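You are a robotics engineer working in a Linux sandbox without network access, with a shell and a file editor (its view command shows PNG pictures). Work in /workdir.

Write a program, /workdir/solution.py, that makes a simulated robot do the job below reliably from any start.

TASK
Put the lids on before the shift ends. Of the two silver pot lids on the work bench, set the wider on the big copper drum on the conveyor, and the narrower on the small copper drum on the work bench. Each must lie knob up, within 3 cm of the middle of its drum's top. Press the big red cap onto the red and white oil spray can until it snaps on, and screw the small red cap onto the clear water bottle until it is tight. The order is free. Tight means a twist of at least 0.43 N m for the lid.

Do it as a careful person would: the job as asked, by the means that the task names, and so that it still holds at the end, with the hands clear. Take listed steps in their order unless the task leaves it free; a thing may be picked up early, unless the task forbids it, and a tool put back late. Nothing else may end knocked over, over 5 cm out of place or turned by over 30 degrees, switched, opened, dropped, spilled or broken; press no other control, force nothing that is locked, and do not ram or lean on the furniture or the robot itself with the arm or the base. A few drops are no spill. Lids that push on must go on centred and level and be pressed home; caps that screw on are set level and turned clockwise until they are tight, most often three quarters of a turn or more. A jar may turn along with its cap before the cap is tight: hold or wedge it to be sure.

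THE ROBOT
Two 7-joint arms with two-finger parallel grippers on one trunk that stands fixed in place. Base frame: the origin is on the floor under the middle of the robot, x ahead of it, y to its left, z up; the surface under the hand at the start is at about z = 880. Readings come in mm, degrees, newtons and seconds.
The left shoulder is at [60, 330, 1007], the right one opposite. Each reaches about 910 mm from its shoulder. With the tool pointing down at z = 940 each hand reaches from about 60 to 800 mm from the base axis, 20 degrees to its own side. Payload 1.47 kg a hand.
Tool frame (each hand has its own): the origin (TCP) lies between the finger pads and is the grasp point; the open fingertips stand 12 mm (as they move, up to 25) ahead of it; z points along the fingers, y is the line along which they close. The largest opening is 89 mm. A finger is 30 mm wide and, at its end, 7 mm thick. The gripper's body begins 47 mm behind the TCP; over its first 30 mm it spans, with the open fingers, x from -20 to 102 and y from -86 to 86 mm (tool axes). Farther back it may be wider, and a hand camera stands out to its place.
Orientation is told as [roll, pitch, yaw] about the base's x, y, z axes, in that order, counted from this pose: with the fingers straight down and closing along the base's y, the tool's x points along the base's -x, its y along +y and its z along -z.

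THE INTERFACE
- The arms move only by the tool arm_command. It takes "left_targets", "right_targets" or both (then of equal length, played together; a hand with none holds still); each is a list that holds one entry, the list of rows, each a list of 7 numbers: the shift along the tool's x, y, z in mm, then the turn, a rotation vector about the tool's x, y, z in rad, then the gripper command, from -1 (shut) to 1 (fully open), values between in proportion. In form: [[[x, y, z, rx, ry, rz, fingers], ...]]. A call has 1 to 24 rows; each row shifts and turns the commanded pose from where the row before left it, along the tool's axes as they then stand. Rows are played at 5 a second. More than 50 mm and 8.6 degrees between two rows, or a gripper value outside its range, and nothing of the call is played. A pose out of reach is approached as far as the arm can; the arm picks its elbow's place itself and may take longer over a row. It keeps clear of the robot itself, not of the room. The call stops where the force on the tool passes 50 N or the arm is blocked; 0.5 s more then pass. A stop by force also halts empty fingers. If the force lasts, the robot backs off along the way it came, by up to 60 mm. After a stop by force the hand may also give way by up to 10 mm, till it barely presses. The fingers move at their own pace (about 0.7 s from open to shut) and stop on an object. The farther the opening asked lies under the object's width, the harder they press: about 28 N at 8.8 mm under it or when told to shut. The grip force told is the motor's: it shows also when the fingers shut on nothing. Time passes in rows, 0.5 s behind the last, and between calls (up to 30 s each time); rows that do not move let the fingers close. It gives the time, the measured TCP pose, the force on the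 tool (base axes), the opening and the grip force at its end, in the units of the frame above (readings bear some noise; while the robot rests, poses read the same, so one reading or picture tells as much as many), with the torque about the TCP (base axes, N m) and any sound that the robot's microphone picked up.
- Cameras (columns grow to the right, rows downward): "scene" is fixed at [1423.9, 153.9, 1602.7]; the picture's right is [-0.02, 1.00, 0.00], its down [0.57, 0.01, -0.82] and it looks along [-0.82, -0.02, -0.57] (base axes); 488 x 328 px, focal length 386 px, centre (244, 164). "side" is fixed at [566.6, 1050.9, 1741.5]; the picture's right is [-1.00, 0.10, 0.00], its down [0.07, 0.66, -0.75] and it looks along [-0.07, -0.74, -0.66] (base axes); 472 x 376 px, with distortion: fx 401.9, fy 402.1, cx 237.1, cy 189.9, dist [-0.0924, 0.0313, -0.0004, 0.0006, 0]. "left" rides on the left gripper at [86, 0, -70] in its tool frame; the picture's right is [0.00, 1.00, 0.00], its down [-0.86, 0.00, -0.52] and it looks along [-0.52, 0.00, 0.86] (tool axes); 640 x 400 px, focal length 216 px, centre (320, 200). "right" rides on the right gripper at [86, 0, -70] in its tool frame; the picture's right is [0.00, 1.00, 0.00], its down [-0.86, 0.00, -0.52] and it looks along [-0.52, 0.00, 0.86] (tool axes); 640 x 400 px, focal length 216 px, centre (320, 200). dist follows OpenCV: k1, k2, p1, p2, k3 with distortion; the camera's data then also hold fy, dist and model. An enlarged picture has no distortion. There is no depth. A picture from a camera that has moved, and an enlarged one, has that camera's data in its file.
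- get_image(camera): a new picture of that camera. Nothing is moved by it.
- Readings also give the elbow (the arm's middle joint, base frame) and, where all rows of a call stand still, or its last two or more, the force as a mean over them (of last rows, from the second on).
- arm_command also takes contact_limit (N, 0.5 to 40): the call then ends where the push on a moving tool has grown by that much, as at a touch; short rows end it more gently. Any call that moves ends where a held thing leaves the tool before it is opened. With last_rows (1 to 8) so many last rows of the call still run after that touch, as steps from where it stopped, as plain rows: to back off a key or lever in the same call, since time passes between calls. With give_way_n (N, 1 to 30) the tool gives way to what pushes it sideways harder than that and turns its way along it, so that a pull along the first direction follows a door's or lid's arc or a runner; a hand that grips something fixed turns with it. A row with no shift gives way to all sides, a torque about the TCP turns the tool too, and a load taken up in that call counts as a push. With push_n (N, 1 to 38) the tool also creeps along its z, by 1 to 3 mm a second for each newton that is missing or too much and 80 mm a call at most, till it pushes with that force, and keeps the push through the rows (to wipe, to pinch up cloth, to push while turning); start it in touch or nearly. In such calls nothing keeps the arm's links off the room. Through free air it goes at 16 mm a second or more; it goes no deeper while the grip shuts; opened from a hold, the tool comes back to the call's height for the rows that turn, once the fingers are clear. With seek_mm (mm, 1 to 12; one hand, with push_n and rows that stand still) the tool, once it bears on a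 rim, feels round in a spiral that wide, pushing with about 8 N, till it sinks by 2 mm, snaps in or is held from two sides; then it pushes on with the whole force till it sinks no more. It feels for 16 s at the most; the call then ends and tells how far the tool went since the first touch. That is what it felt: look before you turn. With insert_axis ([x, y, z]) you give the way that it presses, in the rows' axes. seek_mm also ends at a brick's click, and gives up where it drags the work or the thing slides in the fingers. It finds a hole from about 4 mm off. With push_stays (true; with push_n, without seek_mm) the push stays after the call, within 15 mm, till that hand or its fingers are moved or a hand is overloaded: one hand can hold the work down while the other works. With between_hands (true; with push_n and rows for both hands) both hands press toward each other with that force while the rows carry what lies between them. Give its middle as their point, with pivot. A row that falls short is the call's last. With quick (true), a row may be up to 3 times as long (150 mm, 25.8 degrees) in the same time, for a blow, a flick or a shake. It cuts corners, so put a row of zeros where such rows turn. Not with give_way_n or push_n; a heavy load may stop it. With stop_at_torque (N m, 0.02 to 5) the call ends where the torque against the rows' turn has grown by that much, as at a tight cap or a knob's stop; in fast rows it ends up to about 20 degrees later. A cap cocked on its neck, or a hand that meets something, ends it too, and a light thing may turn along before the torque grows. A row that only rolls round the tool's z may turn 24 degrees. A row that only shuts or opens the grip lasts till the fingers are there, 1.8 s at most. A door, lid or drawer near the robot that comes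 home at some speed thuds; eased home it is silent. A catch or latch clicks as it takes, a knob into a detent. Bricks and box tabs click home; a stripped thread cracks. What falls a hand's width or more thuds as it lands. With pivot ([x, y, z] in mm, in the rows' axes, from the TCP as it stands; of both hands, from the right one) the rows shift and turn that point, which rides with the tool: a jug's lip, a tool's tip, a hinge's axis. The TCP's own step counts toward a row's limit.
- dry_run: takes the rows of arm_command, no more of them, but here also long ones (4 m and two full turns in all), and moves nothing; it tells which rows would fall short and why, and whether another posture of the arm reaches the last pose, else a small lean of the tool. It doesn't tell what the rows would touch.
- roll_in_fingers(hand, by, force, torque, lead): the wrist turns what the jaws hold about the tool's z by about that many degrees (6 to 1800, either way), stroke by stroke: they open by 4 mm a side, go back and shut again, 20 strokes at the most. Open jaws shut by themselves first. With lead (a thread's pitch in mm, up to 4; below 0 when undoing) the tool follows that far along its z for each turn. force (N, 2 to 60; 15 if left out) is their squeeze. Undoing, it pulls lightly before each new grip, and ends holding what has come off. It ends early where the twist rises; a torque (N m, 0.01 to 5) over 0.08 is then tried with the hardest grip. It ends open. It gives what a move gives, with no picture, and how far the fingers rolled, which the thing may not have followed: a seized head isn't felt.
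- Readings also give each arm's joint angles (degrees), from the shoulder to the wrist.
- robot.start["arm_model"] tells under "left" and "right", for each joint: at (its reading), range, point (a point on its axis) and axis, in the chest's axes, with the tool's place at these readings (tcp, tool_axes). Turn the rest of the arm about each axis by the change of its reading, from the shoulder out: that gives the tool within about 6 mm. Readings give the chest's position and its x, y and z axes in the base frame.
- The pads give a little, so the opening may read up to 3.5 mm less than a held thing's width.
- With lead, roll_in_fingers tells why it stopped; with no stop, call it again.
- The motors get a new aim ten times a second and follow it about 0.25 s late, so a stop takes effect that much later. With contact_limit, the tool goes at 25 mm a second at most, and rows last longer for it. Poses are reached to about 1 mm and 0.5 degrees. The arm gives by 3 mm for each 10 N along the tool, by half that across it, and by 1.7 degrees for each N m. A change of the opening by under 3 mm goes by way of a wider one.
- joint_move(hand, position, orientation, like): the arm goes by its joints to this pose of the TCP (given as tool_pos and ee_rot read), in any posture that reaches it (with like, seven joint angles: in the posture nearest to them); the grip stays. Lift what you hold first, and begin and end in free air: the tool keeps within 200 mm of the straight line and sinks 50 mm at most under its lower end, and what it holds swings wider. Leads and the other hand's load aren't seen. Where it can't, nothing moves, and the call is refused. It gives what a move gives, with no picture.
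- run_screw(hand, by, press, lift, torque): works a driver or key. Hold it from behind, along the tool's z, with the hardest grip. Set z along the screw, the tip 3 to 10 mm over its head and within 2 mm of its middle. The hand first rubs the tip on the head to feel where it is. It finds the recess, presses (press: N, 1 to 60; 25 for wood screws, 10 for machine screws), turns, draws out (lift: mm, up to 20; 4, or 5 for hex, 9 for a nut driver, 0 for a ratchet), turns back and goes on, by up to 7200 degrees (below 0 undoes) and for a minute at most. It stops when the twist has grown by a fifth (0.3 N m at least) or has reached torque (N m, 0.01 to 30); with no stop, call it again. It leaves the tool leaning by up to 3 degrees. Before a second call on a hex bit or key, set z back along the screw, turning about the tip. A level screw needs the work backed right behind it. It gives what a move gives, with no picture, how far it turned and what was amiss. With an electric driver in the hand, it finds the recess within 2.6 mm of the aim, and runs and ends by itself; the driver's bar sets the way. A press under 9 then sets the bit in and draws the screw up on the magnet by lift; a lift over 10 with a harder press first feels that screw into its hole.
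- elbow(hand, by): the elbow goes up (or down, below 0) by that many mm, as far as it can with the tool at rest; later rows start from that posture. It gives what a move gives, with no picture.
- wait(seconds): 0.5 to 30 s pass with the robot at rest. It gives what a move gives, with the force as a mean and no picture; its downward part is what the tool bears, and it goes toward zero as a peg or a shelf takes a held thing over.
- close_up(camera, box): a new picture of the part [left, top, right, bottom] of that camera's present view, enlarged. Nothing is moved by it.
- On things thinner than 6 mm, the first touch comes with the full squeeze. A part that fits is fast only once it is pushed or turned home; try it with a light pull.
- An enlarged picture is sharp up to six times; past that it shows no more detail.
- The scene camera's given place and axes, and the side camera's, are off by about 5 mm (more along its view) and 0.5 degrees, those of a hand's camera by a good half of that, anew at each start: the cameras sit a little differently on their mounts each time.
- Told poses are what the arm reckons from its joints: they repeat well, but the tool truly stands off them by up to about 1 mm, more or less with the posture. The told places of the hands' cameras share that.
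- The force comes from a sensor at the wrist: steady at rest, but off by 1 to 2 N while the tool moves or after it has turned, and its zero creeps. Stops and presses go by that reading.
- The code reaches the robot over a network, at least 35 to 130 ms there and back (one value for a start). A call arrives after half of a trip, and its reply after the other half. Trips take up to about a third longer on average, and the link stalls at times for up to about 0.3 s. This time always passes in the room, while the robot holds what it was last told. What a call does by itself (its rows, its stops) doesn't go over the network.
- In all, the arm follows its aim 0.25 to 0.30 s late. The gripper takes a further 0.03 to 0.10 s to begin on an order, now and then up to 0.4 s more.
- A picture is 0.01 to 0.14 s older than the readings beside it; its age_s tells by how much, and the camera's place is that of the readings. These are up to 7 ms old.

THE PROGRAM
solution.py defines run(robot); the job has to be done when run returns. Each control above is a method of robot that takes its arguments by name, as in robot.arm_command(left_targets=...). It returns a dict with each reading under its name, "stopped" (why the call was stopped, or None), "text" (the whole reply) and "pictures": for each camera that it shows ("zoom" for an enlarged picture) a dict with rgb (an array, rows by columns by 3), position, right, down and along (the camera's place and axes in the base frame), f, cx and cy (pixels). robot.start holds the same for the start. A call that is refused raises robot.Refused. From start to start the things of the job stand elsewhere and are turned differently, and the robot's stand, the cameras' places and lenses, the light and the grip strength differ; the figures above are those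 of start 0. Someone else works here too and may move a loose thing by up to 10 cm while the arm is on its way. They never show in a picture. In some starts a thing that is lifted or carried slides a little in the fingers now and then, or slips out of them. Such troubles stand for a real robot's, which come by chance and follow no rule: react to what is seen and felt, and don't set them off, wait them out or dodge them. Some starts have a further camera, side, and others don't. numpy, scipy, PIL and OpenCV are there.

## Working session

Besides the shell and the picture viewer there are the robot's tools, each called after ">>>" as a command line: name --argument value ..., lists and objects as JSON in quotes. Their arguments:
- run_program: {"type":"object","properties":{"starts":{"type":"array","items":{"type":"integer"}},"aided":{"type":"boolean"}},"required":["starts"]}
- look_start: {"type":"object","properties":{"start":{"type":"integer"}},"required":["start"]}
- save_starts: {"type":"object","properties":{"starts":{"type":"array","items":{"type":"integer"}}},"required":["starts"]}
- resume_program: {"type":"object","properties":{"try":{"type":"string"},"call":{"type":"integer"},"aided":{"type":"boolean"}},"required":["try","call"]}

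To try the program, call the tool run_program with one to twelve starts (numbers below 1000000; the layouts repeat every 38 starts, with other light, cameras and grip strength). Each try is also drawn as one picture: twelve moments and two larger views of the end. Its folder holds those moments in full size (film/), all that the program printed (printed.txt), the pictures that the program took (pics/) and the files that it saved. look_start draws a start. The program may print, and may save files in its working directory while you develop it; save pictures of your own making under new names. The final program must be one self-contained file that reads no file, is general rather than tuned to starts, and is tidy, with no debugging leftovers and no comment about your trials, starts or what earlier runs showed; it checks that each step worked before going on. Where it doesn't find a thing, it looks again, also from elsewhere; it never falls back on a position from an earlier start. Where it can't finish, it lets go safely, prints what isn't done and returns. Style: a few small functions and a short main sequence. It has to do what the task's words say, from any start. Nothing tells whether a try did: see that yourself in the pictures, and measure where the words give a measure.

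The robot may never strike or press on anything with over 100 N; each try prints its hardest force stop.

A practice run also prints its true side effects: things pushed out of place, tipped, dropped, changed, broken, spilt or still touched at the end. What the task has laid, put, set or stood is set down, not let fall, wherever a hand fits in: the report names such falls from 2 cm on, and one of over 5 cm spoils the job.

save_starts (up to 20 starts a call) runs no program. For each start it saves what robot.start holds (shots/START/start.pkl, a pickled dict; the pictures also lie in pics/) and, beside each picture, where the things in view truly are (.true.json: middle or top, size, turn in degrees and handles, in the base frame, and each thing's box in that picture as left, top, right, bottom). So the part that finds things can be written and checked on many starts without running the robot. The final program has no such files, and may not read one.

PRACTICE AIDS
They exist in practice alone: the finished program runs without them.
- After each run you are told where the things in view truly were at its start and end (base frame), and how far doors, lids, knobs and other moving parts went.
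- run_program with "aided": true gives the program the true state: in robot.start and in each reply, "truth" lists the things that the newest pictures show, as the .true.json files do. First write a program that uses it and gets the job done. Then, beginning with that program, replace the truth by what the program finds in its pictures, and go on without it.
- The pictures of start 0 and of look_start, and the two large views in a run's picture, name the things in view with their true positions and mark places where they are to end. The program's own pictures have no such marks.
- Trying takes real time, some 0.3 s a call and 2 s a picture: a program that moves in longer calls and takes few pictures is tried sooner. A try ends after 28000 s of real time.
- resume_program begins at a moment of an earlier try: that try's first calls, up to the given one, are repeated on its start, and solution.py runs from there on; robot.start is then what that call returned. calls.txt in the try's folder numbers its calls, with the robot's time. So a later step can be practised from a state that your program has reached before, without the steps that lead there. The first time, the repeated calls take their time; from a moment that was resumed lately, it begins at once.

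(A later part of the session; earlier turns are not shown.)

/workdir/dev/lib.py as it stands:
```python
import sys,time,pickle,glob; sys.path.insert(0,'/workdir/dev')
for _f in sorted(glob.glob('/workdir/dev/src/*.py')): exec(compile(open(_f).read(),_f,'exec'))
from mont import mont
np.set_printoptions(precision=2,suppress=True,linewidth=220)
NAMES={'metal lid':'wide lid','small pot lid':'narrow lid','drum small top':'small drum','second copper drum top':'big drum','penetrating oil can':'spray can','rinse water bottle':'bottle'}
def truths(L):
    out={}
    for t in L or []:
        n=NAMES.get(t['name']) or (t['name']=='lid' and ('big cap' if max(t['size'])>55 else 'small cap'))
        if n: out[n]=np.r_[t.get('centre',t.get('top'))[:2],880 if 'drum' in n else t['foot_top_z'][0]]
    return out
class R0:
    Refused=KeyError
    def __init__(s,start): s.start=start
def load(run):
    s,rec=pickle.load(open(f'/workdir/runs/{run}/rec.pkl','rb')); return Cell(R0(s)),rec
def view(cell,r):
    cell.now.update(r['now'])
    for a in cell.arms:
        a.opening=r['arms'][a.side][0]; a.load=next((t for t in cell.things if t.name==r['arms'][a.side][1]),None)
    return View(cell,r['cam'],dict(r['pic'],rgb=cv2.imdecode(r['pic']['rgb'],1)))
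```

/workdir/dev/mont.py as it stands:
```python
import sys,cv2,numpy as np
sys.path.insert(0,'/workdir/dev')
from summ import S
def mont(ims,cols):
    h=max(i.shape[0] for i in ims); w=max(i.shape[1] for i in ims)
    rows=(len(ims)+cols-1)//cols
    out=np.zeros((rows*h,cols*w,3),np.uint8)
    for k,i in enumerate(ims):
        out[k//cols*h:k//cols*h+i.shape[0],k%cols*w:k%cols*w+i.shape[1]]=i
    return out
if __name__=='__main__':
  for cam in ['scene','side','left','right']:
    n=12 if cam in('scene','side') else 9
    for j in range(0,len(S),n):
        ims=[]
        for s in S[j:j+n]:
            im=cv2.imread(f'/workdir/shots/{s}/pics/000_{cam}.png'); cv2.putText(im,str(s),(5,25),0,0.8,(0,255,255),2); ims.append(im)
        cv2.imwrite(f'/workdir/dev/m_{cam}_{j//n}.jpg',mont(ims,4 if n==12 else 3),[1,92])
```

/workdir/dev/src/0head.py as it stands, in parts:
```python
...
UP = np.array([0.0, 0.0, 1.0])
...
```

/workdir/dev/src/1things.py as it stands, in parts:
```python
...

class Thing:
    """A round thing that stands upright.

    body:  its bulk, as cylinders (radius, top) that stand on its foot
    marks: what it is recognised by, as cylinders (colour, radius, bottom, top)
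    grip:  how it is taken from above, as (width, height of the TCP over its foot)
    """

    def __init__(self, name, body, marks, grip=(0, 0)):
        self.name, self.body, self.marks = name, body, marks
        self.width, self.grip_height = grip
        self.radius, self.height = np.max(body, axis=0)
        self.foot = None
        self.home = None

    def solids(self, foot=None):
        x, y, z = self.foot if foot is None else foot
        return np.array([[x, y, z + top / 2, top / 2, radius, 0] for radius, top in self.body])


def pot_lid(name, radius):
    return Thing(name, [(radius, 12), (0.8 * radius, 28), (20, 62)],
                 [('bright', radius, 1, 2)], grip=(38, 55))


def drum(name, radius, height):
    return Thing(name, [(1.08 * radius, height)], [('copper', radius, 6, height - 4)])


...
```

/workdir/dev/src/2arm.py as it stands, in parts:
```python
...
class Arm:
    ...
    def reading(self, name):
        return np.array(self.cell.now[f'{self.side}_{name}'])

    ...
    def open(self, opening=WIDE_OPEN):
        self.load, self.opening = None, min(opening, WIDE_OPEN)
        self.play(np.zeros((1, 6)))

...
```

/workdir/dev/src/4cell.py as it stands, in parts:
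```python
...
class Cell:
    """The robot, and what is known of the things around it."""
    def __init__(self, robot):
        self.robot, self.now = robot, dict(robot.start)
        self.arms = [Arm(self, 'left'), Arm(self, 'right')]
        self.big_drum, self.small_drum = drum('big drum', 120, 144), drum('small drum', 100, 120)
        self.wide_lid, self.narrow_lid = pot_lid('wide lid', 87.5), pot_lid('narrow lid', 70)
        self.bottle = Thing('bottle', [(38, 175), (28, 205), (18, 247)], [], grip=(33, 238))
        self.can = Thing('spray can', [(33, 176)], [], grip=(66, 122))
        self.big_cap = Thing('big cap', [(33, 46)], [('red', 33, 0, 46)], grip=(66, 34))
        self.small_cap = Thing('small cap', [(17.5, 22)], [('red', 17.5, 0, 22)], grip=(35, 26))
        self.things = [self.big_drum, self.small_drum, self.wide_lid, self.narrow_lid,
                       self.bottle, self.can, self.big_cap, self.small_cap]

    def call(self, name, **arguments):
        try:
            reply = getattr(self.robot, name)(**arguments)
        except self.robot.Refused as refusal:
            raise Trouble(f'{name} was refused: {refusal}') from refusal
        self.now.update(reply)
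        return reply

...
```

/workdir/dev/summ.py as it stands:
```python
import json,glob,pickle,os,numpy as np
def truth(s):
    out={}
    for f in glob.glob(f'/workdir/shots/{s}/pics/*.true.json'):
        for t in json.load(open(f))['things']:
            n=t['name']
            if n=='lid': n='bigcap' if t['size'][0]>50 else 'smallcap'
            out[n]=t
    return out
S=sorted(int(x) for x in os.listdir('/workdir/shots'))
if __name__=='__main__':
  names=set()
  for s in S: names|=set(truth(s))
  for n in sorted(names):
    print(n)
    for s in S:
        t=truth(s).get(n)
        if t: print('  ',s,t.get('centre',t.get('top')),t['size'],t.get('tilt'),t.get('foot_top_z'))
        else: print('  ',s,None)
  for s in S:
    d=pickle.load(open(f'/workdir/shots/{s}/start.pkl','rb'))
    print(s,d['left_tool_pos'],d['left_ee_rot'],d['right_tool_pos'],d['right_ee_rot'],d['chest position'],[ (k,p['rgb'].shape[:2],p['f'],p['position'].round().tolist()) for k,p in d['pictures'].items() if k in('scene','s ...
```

View /workdir/dev/v.jpg

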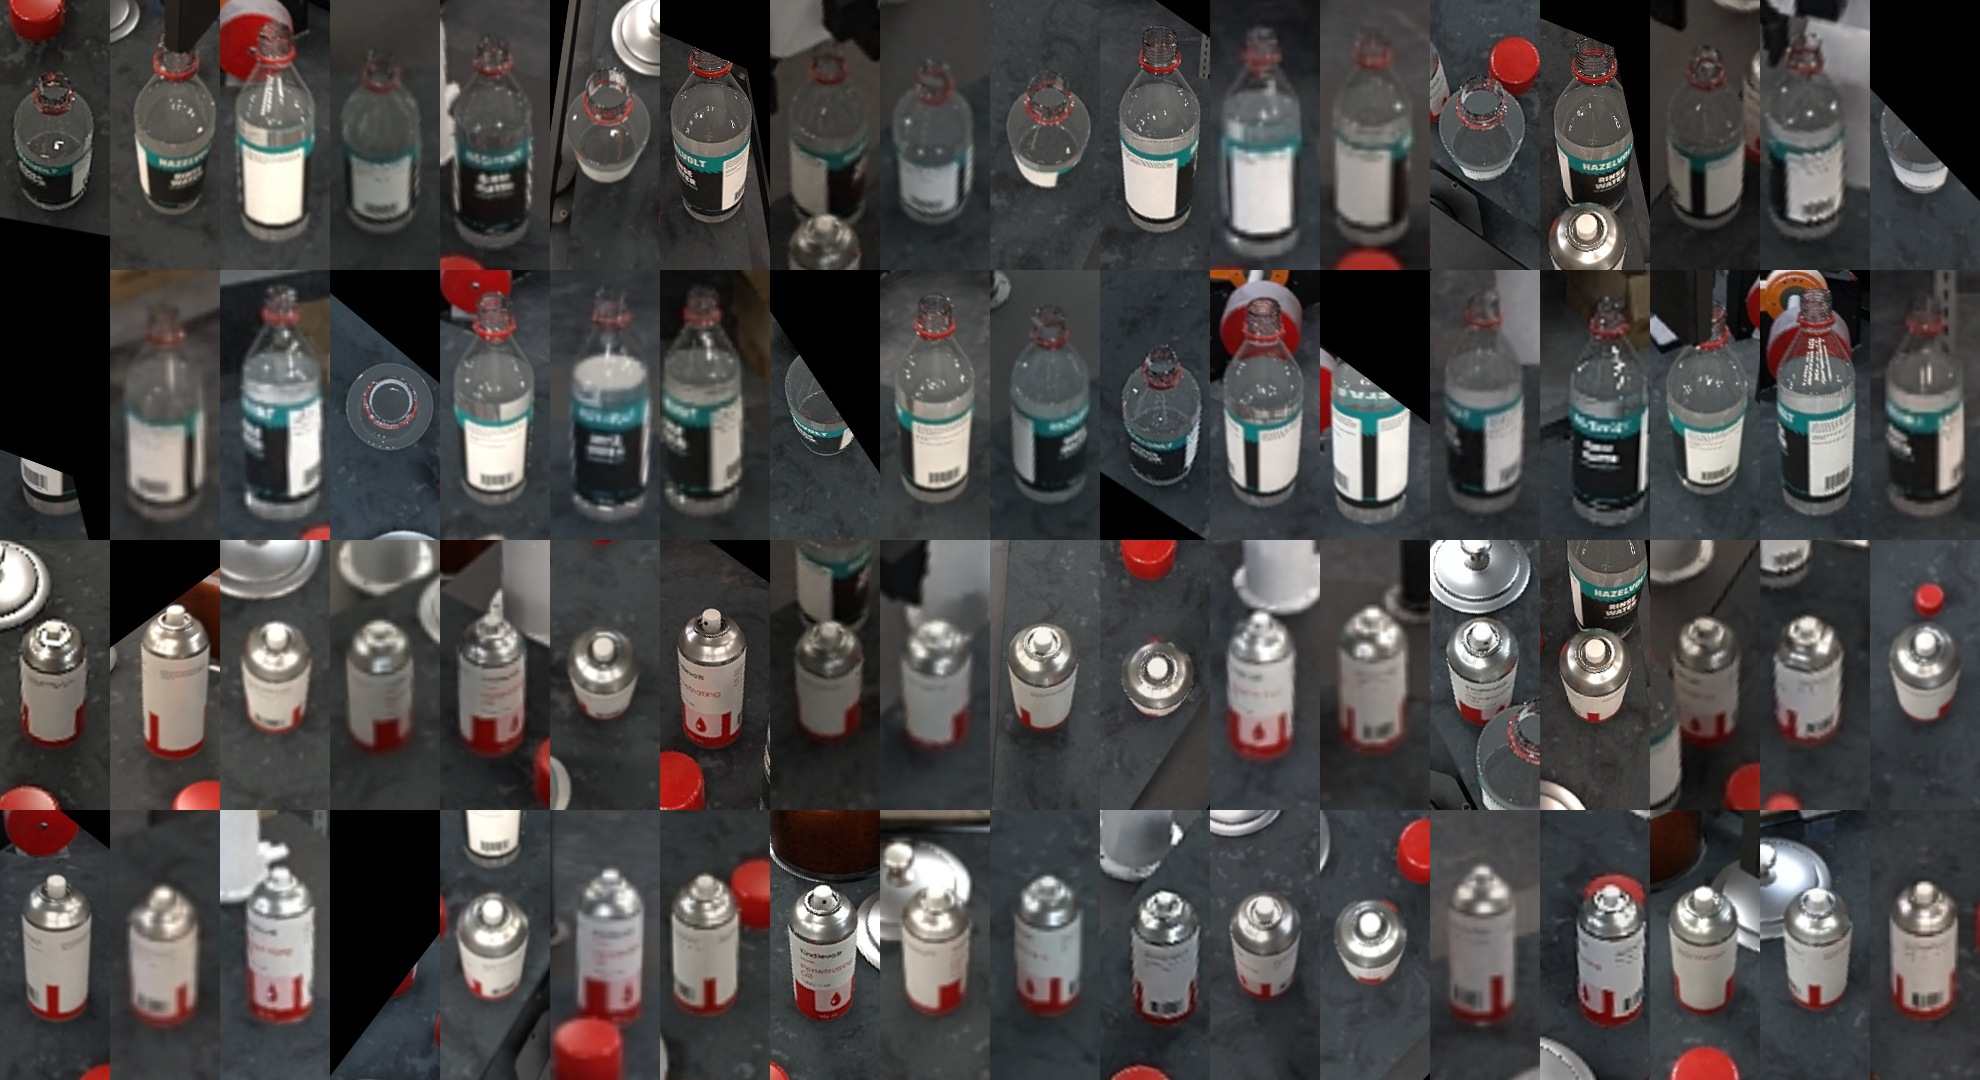

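```bash
cd /workdir; cat > dev/src/5a_view.py <<'E'
# ---------------------------------------------------------------- pictures

class View:
    """A new picture from a camera, or of a box in its view."""

    def __init__(self, cell, camera, box=None):
        if box is None:
            self.picture = cell.call('get_image', camera=camera)['pictures'][camera]
        else:
            self.picture = cell.call('close_up', camera=camera, box=box)['pictures']['zoom']
        picture = self.picture
        self.size = np.array(picture['rgb'].shape[1::-1])
        self.eye = np.float32(picture['position'])
        self.axes = np.float32([picture['right'], picture['down'], picture['along']])
        self.focal = np.float32([picture['f'], picture.get('fy', picture['f'])])
        self.centre = np.float32([picture['cx'] - 0.5, picture['cy'] - 0.5])
        self.colours = colour_maps(picture['rgb'])
        self.free = self.past(np.vstack([arm.solids(arm.reading('joint angles'), arm.load,
                                                    arm.reading('finger_gap'))[0]
                                         for arm in cell.arms]))

    def pixels(self, points):
        local = (np.float32(points) - self.eye) @ self.axes.T
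        flat = local[..., :2] / np.maximum(local[..., 2:], 0.01)
        if 'dist' in self.picture:
            k1, k2 = map(float, self.picture['dist'][:2])
            square = np.minimum((flat ** 2).sum(-1, keepdims=True), 2)
            flat *= 1 + k1 * square + k2 * square ** 2
        return flat * self.focal + self.centre

    def past(self, solids):
        """A mask of the pixels that look past the solids."""
        coarse = np.dstack(np.meshgrid(*[np.arange(1.5, n, 4) for n in self.size]))
        rays = np.insert((coarse - self.centre) / self.focal, 2, 1, axis=2) @ self.axes
        rays /= np.linalg.norm(rays, axis=2, keepdims=True)
        toward = solids[:, :3] - self.eye
        grazing = (toward ** 2).sum(1) - (np.hypot(solids[:, 3], solids[:, 4]) + solids[:, 5]) ** 2
        hidden = (rays @ toward[grazing > 0].T > np.sqrt(grazing[grazing > 0])).any(2)
        return cv2.resize(np.float32(~hidden), tuple(self.size))


def sample(image, pixels):
    return cv2.remap(image, pixels, None, cv2.INTER_LINEAR)


def colour_maps(rgb):
    """How much each pixel has of each colour, whatever the exposure and the colour cast."""
    rgb = cv2.GaussianBlur(np.float32(rgb), None, 0.8)
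    some = rgb[::8, ::8].reshape(-1, 3) + 5
    cast = np.clip(np.median(some / some.mean(1, keepdims=True), axis=0), 0.9, 1.1)
    r, g, b = cv2.split(rgb / cast)
    return {'red': np.maximum(r - g - 2 * np.maximum(g - b, 0), 0) / (r + 40),
            'copper': np.clip((r - g) / (r + 15), 0.05, 0.25),
            'teal': np.maximum((np.minimum(g, b) - r) / (g + 30), 0.1),
            'white': np.log(np.minimum(r, np.minimum(g, b)) + 15),
            'any': np.log(rgb + 15)}


def outline(eye, feet, radius, bottom, top, count=24):
    """Points round the outline of a cylinder as the eye sees it, for each place of its foot."""
    toward = eye[:2] - feet[:, :2]
    facing = np.arccos(radius / np.maximum(np.linalg.norm(toward, axis=1, keepdims=True), radius))
    around = np.linspace(-np.pi, np.pi, count, endpoint=False) + 0 * facing
    flank = np.linspace(bottom, top, count // 6 + 2)[1:-1] + 0 * facing
    angle = np.hstack([around, facing + 0 * flank, -facing + 0 * flank])
    angle += np.arctan2(toward[:, 1:], toward[:, :1])
    height = np.hstack([np.where(np.abs(around) < facing, bottom, top), flank, flank])
    return feet[:, None] + np.dstack([radius * np.cos(angle), radius * np.sin(angle), height])


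def likeness(thing, views, feet):
    """How well the views show the thing's marks, from 0 to 1, for each place of its foot."""
    scores = []
    for colour, contrast, radius, bottom, top in thing.marks:
        total, seen = 0, 0.25
        for view in views:
            inset = min(6, (top - bottom) / 2)
            inner = view.pixels(outline(view.eye, feet, radius - 7, bottom + inset, top - inset))
            outer = view.pixels(outline(view.eye, feet, radius + 7, bottom - 5, top + 5))
            step = sample(view.colours[colour], inner) - sample(view.colours[colour], outer)
            free = sample(view.free, inner) * sample(view.free, outer) > 0.99
            total += (free * np.clip(step / contrast, -0.5, 1)).mean(1)
            seen += free.mean(1)
        scores.append(np.maximum(total / seen, 0))
    return np.prod(scores, axis=0) ** (1 / len(scores))


E
python3 - <<'E'
p='/workdir/dev/src/4cell.py'; s=open(p).read()
s=s.replace("""Thing('bottle', [(38, 175), (28, 205), (18, 247)], [], grip=(33, 238))""","""Thing('bottle', [(38, 175), (28, 205), (18, 247)],
                            [('teal', 0.12, 44, 122, 122), ('red', 0.08, 23, 222, 222)],
                            grip=(33, 238))""")
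s=s.replace("""Thing('spray can', [(33, 176)], [], grip=(66, 122))""","""Thing('spray can', [(33, 176)],
                         [('white', 0.4, 33, 15, 135), ('red', 0.2, 38, 7, 7)], grip=(66, 122))""")
s=s.replace("[('red', 33, 0, 46)]","[('red', 0.4, 33, 0, 46)]").replace("[('red', 17.5, 0, 22)]","[('red', 0.4, 17.5, 0, 22)]")
open(p,'w').write(s)
p='/workdir/dev/src/1things.py'; s=open(p).read()
s=s.replace("[('bright', radius, 1, 2)]","[('white', 0.5, radius, 3, 3)]").replace("[('copper', radius, 6, height - 4)]","[('copper', 0.15, radius, 6, height - 4)]")
open(p,'w').write(s)
p='/workdir/dev/lib.py'; s=open(p).read()
s=s.replace("    def __init__(s,start): s.start=start\n","    def __init__(s,start): s.start=start; s.pics=dict(start['pictures'])\n    def get_image(s,camera): return {'pictures':s.pics}\n")
s=s.replace("    return View(cell,r['cam'],dict(r['pic'],rgb=cv2.imdecode(r['pic']['rgb'],1)))","    cell.robot.pics[r['cam']]=dict(r['pic'],rgb=cv2.imdecode(r['pic']['rgb'],1)); return View(cell,r['cam'])")
s+='''
def shot(s):
    import json
    d=pickle.load(open(f'/workdir/shots/{s}/start.pkl','rb')); T={}
    for f in glob.glob(f'/workdir/shots/{s}/pics/*.true.json'): T.update(truths(json.load(open(f))['things']))
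    if 'big cap' in T: T.setdefault('small cap',T['big cap']+[220,-110,0])
    elif 'small cap' in T: T['big cap']=T['small cap']-[220,-110,0]
    return Cell(R0(d)),T
'''
open(p,'w').write(s)
E
cat > dev/t9.py <<'E'
from lib import *
from summ import S
from multiprocessing import Pool
cv2.setNumThreads(1)
x,y=np.meshgrid(np.arange(130,1080,10.),np.arange(-700,900,10.)); G=np.float32(np.c_[x.ravel(),y.ravel(),0*x.ravel()+880])
def one(s):
    cell,T=shot(s); vs=[View(cell,c) for c in sys.argv[1].split(',')]; o=f'{s:3d}'; left=np.ones(len(G),bool)
    for t in cell.things:
        sc=likeness(t,vs,G)
        for u in cell.things:
            if u.foot is not None: sc[np.linalg.norm(G-u.foot,axis=1)<0.8*(u.radius+t.radius)]=0
        b=G[sc.argmax()]; t.foot=b; sec=sc[np.linalg.norm(G-b,axis=1)>40].max()
        e=np.linalg.norm(b-T[t.name]) if t.name in T else -1
        o+=f" | {sc.max():.2f} {sec:.2f} {e:3.0f}{'!' if e>20 else ' '}"
    return o
t=time.time(); print([t.name for t in shot(0)[0].things])
with Pool(2) as p: print('\n'.join(p.map(one,S)))
print(time.time()-t)
E
cd dev; OMP_NUM_THREADS=1 OPENBLAS_NUM_THREADS=1 python3 t9.py scene,left,right
```

```text
['big drum', 'small drum', 'wide lid', 'narrow lid', 'bottle', 'spray can', 'big cap', 'small cap']
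  0 | 0.60 0.30   8  | 0.79 0.25   0  | 0.84 0.46   3  | 0.77 0.54   4  | 0.26 0.10  16  | 0.56 0.26   7  | 0.74 0.26   0  | 0.81 0.79   0 
  1 | 0.74 0.34   6  | 0.70 0.27   5  | 0.77 0.38   7  | 0.78 0.54   5  | 0.21 0.14   6  | 0.47 0.46 712! | 0.82 0.43  -1  | 0.86 0.55  -1 
  2 | 0.59 0.30   0  | 0.69 0.25  11  | 0.90 0.42   4  | 0.84 0.45   8  | 0.23 0.14   4  | 0.50 0.28   3  | 0.85 0.31   0  | 0.91 0.26   0 
  3 | 0.71 0.34  11  | 0.69 0.34  14  | 0.84 0.39   6  | 0.73 0.54  11  | 0.25 0.17  10  | 0.36 0.34 840! | 0.81 0.40  10  | 0.77 0.38   0 
  4 | 0.60 0.32   9  | 0.72 0.28   0  | 0.75 0.41   3  | 0.72 0.52   4  | 0.25 0.13   8  | 0.42 0.26   4  | 0.78 0.41   0  | 0.58 0.42   0 
  6 | 0.69 0.30   3  | 0.79 0.27   0  | 0.87 0.39   5  | 0.92 0.45   1  | 0.31 0.09   6  | 0.51 0.37   4  | 0.91 0.27   0  | 0.86 0.29   0 
  7 | 0.78 0.31   2  | 0.76 0.21   2  | 0.85 0.38   3  | 0.85 0.44   5  | 0.22 0.08   8  | 0.50 0.31   7  | 0.90 0.30   0  | 0.92 0.76   0 
  8 | 0.73 0.33   4  | 0.79 0.29   5  | 0.86 0.37   6  | 0.85 0.48   4  | 0.08 0.08 775! | 0.46 0.31   1  | 0.88 0.38   0  | 0.90 0.78   0 
  9 | 0.57 0.35   6  | 0.78 0.31   4  | 0.90 0.43   7  | 0.78 0.50   7  | 0.32 0.13  11  | 0.59 0.41   2  | 0.91 0.33   0  | 0.88 0.48   0 
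 10 | 0.75 0.33   3  | 0.69 0.29   2  | 0.89 0.43   6  | 0.90 0.51   5  | 0.25 0.09   7  | 0.48 0.36 798! | 0.91 0.44   0  | 0.91 0.74   0 
 11 | 0.69 0.29   2  | 0.76 0.19  11  | 0.77 0.41   3  | 0.83 0.50   8  | 0.22 0.07   5  | 0.53 0.29   9  | 0.78 0.29  10  | 0.79 0.76   0 
 12 | 0.62 0.34   1  | 0.68 0.21   0  | 0.80 0.43   3  | 0.65 0.43   8  | 0.27 0.16  19  | 0.47 0.29  11  | 0.82 0.32   0  | 0.80 0.43  10 
 13 | 0.71 0.28   2  | 0.83 0.22   0  | 0.84 0.37   5  | 0.85 0.43   7  | 0.30 0.12   4  | 0.45 0.40   5  | 0.90 0.26   0  | 0.85 0.51   0 
 14 | 0.62 0.31  13  | 0.71 0.22   0  | 0.79 0.35   9  | 0.81 0.47   4  | 0.21 0.14   5  | 0.43 0.27   7  | 0.89 0.26   0  | 0.86 0.30   0 
 15 | 0.65 0.28   7  | 0.83 0.19   6  | 0.82 0.45   7  | 0.76 0.50   4  | 0.30 0.08   8  | 0.56 0.31   4  | 0.86 0.26   0  | 0.84 0.70   0 
 16 | 0.63 0.29   4  | 0.77 0.32   0  | 0.83 0.43   3  | 0.88 0.55   2  | 0.28 0.24 677! | 0.45 0.34 814! | 0.92 0.43   0  | 0.90 0.72   0 
 17 | 0.73 0.29  12  | 0.78 0.27  10  | 0.76 0.46  10  | 0.76 0.47   8  | 0.22 0.19  78! | 0.62 0.38  15  | 0.80 0.43  10  | 0.80 0.70 573!
 18 | 0.69 0.32   4  | 0.77 0.20   2  | 0.90 0.44   1  | 0.80 0.49   5  | 0.07 0.06 868! | 0.52 0.34   3  | 0.86 0.26  10  | 0.87 0.75   0 
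 19 | 0.83 0.31   5  | 0.77 0.22  10  | 0.82 0.40   5  | 0.70 0.42   2  | 0.30 0.20   4  | 0.44 0.34   7  | 0.79 0.34   0  | 0.92 0.61  10 
 20 | 0.78 0.35   2  | 0.78 0.22  10  | 0.92 0.42   3  | 0.76 0.45   4  | 0.33 0.07   9  | 0.47 0.32   6  | 0.87 0.26   0  | 0.88 0.73   0 
 21 | 0.63 0.29   3  | 0.67 0.22   4  | 0.74 0.40   6  | 0.68 0.47   5  | 0.25 0.16  26! | 0.31 0.24   6  | 0.80 0.25   0  | 0.77 0.25   0 
 22 | 0.60 0.33   6  | 0.76 0.24   6  | 0.79 0.39   4  | 0.66 0.41   4  | 0.31 0.11   8  | 0.53 0.42   1  | 0.89 0.35   0  | 0.84 0.45   0 
 23 | 0.66 0.29  13  | 0.68 0.25  10  | 0.73 0.42   6  | 0.71 0.52   6  | 0.36 0.17   9  | 0.40 0.24  17  | 0.73 0.25   0  | 0.67 0.44   0 
 24 | 0.78 0.29   3  | 0.84 0.28   8  | 0.74 0.45   3  | 0.87 0.50   3  | 0.48 0.13   8  | 0.59 0.32   7  | 0.87 0.29   0  | 0.92 0.41   0 
 25 | 0.62 0.33   7  | 0.72 0.22   9  | 0.81 0.43   7  | 0.85 0.53   7  | 0.23 0.06  11  | 0.51 0.39   9  | 0.67 0.32  10  | 0.55 0.44  10 
 26 | 0.69 0.29  11  | 0.73 0.24   0  | 0.66 0.39   7  | 0.82 0.38   3  | 0.28 0.08   7  | 0.42 0.33   7  | 0.81 0.29  10  | 0.73 0.45   0 
 28 | 0.72 0.30   4  | 0.74 0.34   0  | 0.89 0.45   4  | 0.86 0.49   3  | 0.23 0.10   8  | 0.48 0.40   5  | 0.91 0.41   0  | 0.86 0.43   0 
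 29 | 0.64 0.32   5  | 0.72 0.33   4  | 0.91 0.36   2  | 0.84 0.58   7  | 0.22 0.10   4  | 0.42 0.42 672! | 0.92 0.43   0  | 0.89 0.40   0 
 30 | 0.68 0.35   6  | 0.69 0.39   0  | 0.79 0.45   3  | 0.82 0.48   3  | 0.29 0.20   4  | 0.47 0.38 634! | 0.90 0.38   0  | 0.88 0.76   0 
 31 | 0.73 0.38   8  | 0.69 0.25   6  | 0.88 0.45  11  | 0.72 0.50  10  | 0.28 0.21  12  | 0.46 0.39  10  | 0.85 0.53  10  | 0.86 0.74  10 
 32 | 0.62 0.29   9  | 0.69 0.24   3  | 0.48 0.39   7  | 0.69 0.44   3  | 0.32 0.19   8  | 0.49 0.39   2  | 0.64 0.40   0  | 0.79 0.44   0 
 33 | 0.72 0.34   3  | 0.68 0.30   0  | 0.77 0.37   1  | 0.72 0.47   7  | 0.26 0.08   2  | 0.56 0.37   4  | 0.75 0.57  10  | 0.85 0.56   0 
 34 | 0.61 0.34   7  | 0.56 0.32  14  | 0.74 0.58   7  | 0.66 0.57  13  | 0.27 0.10   3  | 0.56 0.36   9  | 0.80 0.36   0  | 0.76 0.32   0 
 35 | 0.71 0.28   7  | 0.64 0.21   5  | 0.51 0.42   7  | 0.66 0.47   9  | 0.32 0.18  28! | 0.39 0.38   0  | 0.65 0.31   0  | 0.79 0.45  10 
 36 | 0.60 0.27   7  | 0.79 0.23   0  | 0.77 0.40   6  | 0.69 0.50   7  | 0.28 0.18   3  | 0.52 0.30   2  | 0.87 0.28   0  | 0.87 0.39   0 
 37 | 0.69 0.31   4  | 0.69 0.23   4  | 0.79 0.39   4  | 0.60 0.42   4  | 0.27 0.07   6  | 0.43 0.35   5  | 0.82 0.33   0  | 0.82 0.75  10 
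 38 | 0.77 0.38   6  | 0.80 0.23   0  | 0.78 0.37   3  | 0.85 0.40   4  | 0.28 0.15  12  | 0.52 0.37   3  | 0.86 0.33   0  | 0.88 0.58  10 
47.053311586380005
```

```bash
cd /workdir/dev; cat > t10.py <<'E'
from lib import *
x,y=np.meshgrid(np.arange(130,1080,10.),np.arange(-700,900,10.)); G=np.float32(np.c_[x.ravel(),y.ravel(),0*x.ravel()+880])
ims=[]
def crop(v,f,h,txt):
    e=v.eye-f-h/2*UP; e/=np.linalg.norm(e); r=np.cross(UP,e); r/=np.linalg.norm(r); u=np.cross(e,r)
    a,b=np.meshgrid(np.arange(-80,80,1.),np.arange(130,-130,-1.)); im=sample(v.picture['rgb'],v.pixels(f+h/2*UP+a[...,None]*r+b[...,None]*u))[...,::-1].copy()
    cv2.putText(im,txt,(2,12),0,0.4,(0,255,255),1); return im
for s,k in((0,7),(7,7),(17,7),(11,7),(37,7),(19,7),(1,5),(3,5),(10,5),(29,5),(30,5),(16,4),(17,4),(18,4),(21,4),(35,4)):
    cell,T=shot(s); vs=[View(cell,c) for c in('scene','left','right')]; t=cell.things[k]; sc=likeness(t,vs,G)
    for n,f in T.items():
        if k!=4: sc[np.linalg.norm(G-f,axis=1)<50]=0
    b=G[sc.argmax()]; print(s,t.name,b,b-T.get('big cap',0)+[330,80,880],sc.max(),T.get(t.name))
    if s in(18,): b=T[t.name]
    ims+=[crop(v,b,t.height,f'{s} {t.name}') for v in vs]
cv2.imwrite('v.jpg',mont(ims,12),[1,93])
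E
python3 t10.py
```

```text
0 small cap [1070. -270.  880.] [1070. -270.  880.] 0.7880602836608886 [550. -30. 880.]
7 small cap [1060. -460.  880.] [1060. -260.  880.] 0.7579762458801269 [ 550. -230.  880.]
17 small cap [1070. -570.  880.] [1070. -270.  880.] 0.8 [ 550. -330.  880.]
11 small cap [1070. -420.  880.] [1070. -270.  880.] 0.7554234027862549 [ 550. -180.  880.]
37 small cap [1060. -260.  880.] [1060. -260.  880.] 0.7517314910888672 [550. -30. 880.]
19 small cap [1070. -270.  880.] [1070. -270.  880.] 0.6060108316355738 [550. -30. 880.]
1 spray can [ 670. -540.  880.] [1000. -460. 1760.] 0.4666720692681777 [396. 117. 880.]
3 spray can [ 660. -700.  880.] [ 610. -450.  880.] 0.36331622820705584 [268.  43. 880.]
10 spray can [ 620. -580.  880.] [ 620. -480.  880.] 0.4754820555719829 [224. 113. 880.]
29 spray can [ 720. -640.  880.] [ 620. -490.  880.] 0.41592988621149424 [ 319. -101.  880.]
30 spray can [ 610. -690.  880.] [ 610. -490.  880.] 0.46510291110862023 [425. -84. 880.]
16 bottle [ 890. -410.  880.] [ 890. -310.  880.] 0.2801087238471366 [ 258. -166.  880.]
17 bottle [ 250. -160.  880.] [250. 140. 880.] 0.21665670218513744 [ 233. -236.  880.]
18 bottle [ 800. -160.  880.] [800.  40. 880.] 0.07244398473443024 [ 228. -333.  880.]
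21 bottle [ 440. -350.  880.] [ 390. -100.  880.] 0.2533332818783976 [ 414. -347.  880.]
35 bottle [ 480. -300.  880.] [ 430. -150.  880.] 0.3232011250592425 [ 471. -326.  880.]
```

View /workdir/dev/v.jpg

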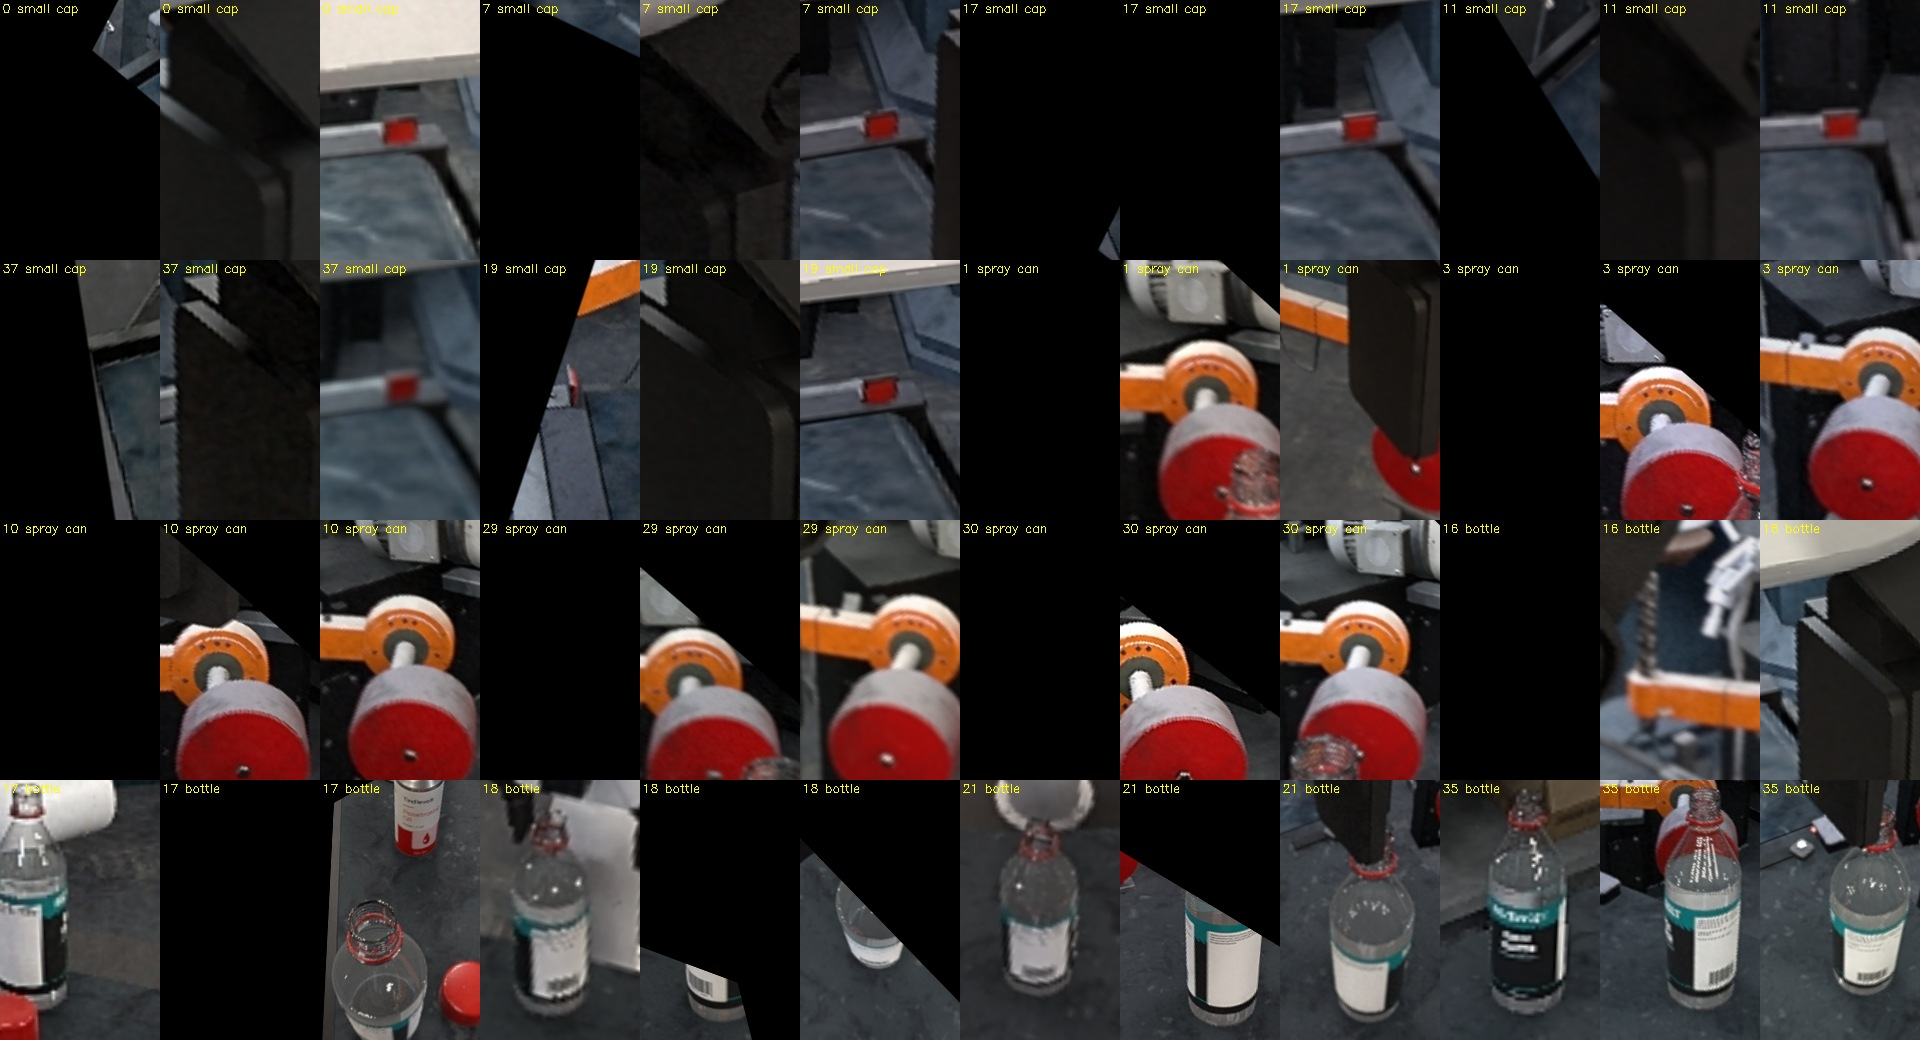

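```bash
cd /workdir/dev; cat > t11.py <<'E'
from lib import *
from summ import S
acc={}
for s in S:
    if s==8: continue
    cell,T=shot(s)
    for c in('left','right','scene','side'):
        v=View(cell,c)
        for n,r,h in(('bottle',38,190),('spray can',33,150),('small drum',100,130),('big drum',120,155)):
            f=T[n]; e=v.eye-f-100*UP
            if np.hypot(*e[:2])<0.9*e[2]: continue
            a,z=np.meshgrid(np.arctan2(e[1],e[0])+np.linspace(-1.5,1.5,120),np.arange(h,-15,-0.5))
            P=f+np.dstack([r*np.cos(a),r*np.sin(a),z]); px=v.pixels(P); w=sample(v.free,px)[...,None]
            A=acc.setdefault(n,[0,0]); A[0]=A[0]+w*sample(np.float32(v.picture['rgb']),px); A[1]=A[1]+w
ims=[]
for (n,(a,w)),h in zip(sorted(acc.items()),(155,190,130,150)):
    im=cv2.resize(np.uint8(np.clip(1.3*a/w,0,255))[...,::-1],None,fx=2,fy=2)
    for z in range(0,h,10): cv2.putText(im,f'-{z}',(0,(h-z)*4+4),0,0.4,(0,255,255),1)
    ims.append(im)
cv2.imwrite('v.jpg',mont(ims,4),[1,93])
E
python3 t11.py
```

```text
(no output)
```

View /workdir/dev/v.jpg

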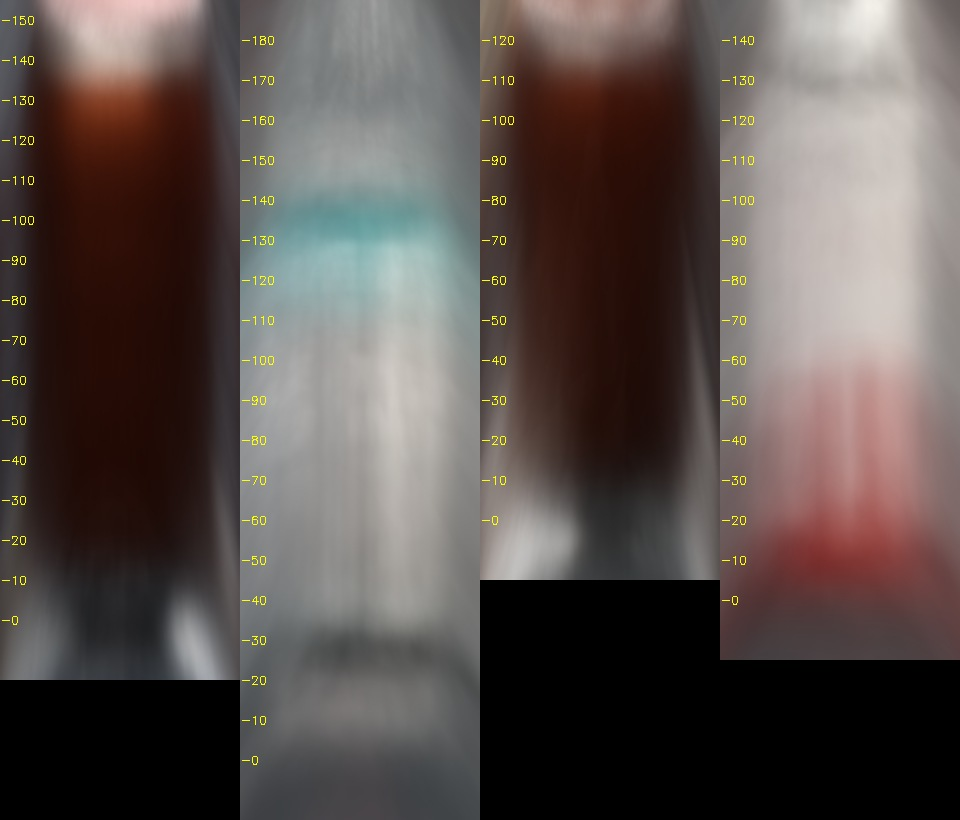

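```bash
cd /workdir/dev; python3 - <<'E'
p='src/5a_view.py'; s=open(p).read()
a=s.index("        self.free = self.past("); b=s.index("    def pixels(")
s=s[:a]+'''        self.depth = self.depth_of(np.vstack(
            [arm.solids(arm.reading('joint angles'), arm.load, arm.reading('finger_gap'))[0]
             for arm in cell.arms]))

'''+s[b:]
a=s.index("    def past("); b=s.index("def sample(")
s=s[:a]+'''    def depth_of(self, solids):
        """How far each pixel sees before it meets one of the solids."""
        coarse = np.dstack(np.meshgrid(*[np.arange(1.5, n, 4) for n in self.size]))
        rays = np.insert((coarse - self.centre) / self.focal, 2, 1, axis=2) @ self.axes
        toward = solids[:, :3] - self.eye
        grazing = (toward ** 2).sum(1) - (np.hypot(solids[:, 3], solids[:, 4]) + solids[:, 5]) ** 2
        along = rays / np.linalg.norm(rays, axis=2, keepdims=True) @ toward[grazing > 0].T
        depth = np.where(along > np.sqrt(grazing[grazing > 0]), along, 1e4).min(2)
        return cv2.resize(np.float32(depth), tuple(self.size), interpolation=cv2.INTER_NEAREST)

    def read(self, colour, points):
        """The colour map at points, and whether each of them is in sight."""
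        pixels = self.pixels(points)
        in_sight = sample(self.depth, pixels) > np.linalg.norm(points - self.eye, axis=-1)
        return sample(self.colours[colour], pixels), in_sight


'''+s[b:]
a=s.index("def outline(")
s=s[:a]+'''def outline(eye, feet, cylinder, arc=180, count=24):
    """Points on the outline of a cylinder as the eye sees it, for each place of the foot."""
    radius, bottom, top = cylinder
    toward = eye[:2] - feet[:, :2]
    facing = np.arccos(radius / np.maximum(np.linalg.norm(toward, axis=1, keepdims=True), radius))
    around = np.radians(np.linspace(-arc, arc, 2 * count + 1)[1::2]) + 0 * facing
    flank = np.linspace(bottom, top, 2 + int(count * (top - bottom) / radius / 8))[1:-1] + 0 * facing
    angle = np.float32(np.hstack([around, facing + 0 * flank, -facing + 0 * flank]))
    angle += np.arctan2(toward[:, 1:], toward[:, :1])
    height = np.float32(np.hstack([np.where(np.abs(around) < facing, bottom, top), flank, flank]))
    return feet[:, None] + np.dstack([radius * np.cos(angle), radius * np.sin(angle), height])


def likeness(thing, views, feet):
    """How well the views show the thing's marks, from 0 to 1, for each place of its foot."""
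    scores = []
    for mark in thing.marks:
        total, seen = 0, 0.4
        for view in views:
            inner, here = view.read(mark.colour, outline(view.eye, feet, mark.inner, mark.arc, 16))
            outer, there = view.read(mark.colour, outline(view.eye, feet, mark.outer, mark.arc, 16))
            total += (here * there * np.clip((inner - outer) / mark.contrast, -0.5, 1)).mean(1)
            seen += (here * there).mean(1)
        scores.append(np.maximum(total / seen, 0))
    return np.prod(scores, axis=0) ** (1 / len(scores))


'''
open(p,'w').write(s)
p='src/1things.py'; s=open(p).read()
s=s.replace('''class Thing:''','''Mark = namedtuple('Mark', 'colour contrast inner outer arc')


def patch(colour, contrast, radius, bottom, top):
    """The mark of a cylinder that has more of a colour than what is behind it."""
    inset = min(5, (top - bottom) / 2)
    return Mark(colour, contrast, (radius - 7, bottom + inset, top - inset),
                (radius + 7, bottom - inset, top + inset), 180)


def band(colour, contrast, radius, height, beside):
    """The mark of a band that has more of a colour than the height beside it."""
    return Mark(colour, contrast, (radius, height, height), (radius, beside, beside), 80)


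class Thing:''')
s=s.replace("[('white', 0.5, radius, 3, 3)]","[patch('white', 0.5, radius, 3, 3)]").replace("[('copper', 0.15, radius, 6, height - 4)]","[patch('copper', 0.15, radius, 10, height - 6)]")
open(p,'w').write(s)
p='src/4cell.py'; s=open(p).read()
s=s.replace("[('teal', 0.12, 44, 122, 122), ('red', 0.08, 23, 222, 222)]","[band('teal', 0.1, 38, 133, 155), band('red', 0.07, 15, 223, 200)]")
s=s.replace("[('white', 0.4, 33, 15, 135), ('red', 0.2, 38, 7, 7)]","[patch('white', 0.4, 33, 30, 133), band('red', 0.2, 32, 12, -12)]")
s=s.replace("[('red', 0.4,","[patch('red', 0.4,")
open(p,'w').write(s)
E
sed -i "s/        sc=likeness(t,vs,G)/        sc=likeness(t,vs,G)*((G[:,0]<820)|(t.name=='big drum'))/" t9.py;  OMP_NUM_THREADS=1 OPENBLAS_NUM_THREADS=1 python3 t9.py scene,left,right
```

```text
['big drum', 'small drum', 'wide lid', 'narrow lid', 'bottle', 'spray can', 'big cap', 'small cap']multiprocessing.pool.RemoteTraceback: 
"""
Traceback (most recent call last):
  File "/workdir/dev/t9.py", line 9, in one
    sc=likeness(t,vs,G)*((G[:,0]<820)|(t.name=='big drum'))
       ~~~~~~~~^^^^^^^^
  File "/workdir/dev/src/5a_view.py", line 86, in likeness
    total += (here * there * np.clip((inner - outer) / mark.contrast, -0.5, 1)).mean(1)
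              ~~~~~^~~~~~~
ValueError: operands could not be broadcast together with shapes (15200,30) (15200,26) 
"""

The above exception was the direct cause of the following exception:

Traceback (most recent call last):
  File "/workdir/dev/t9.py", line 17, in <module>
    with Pool(2) as p: print('\n'.join(p.map(one,S)))
                                       ~~~~~^^^^^^^
ValueError: operands could not be broadcast together with shapes (15200,30) (15200,26) 
```

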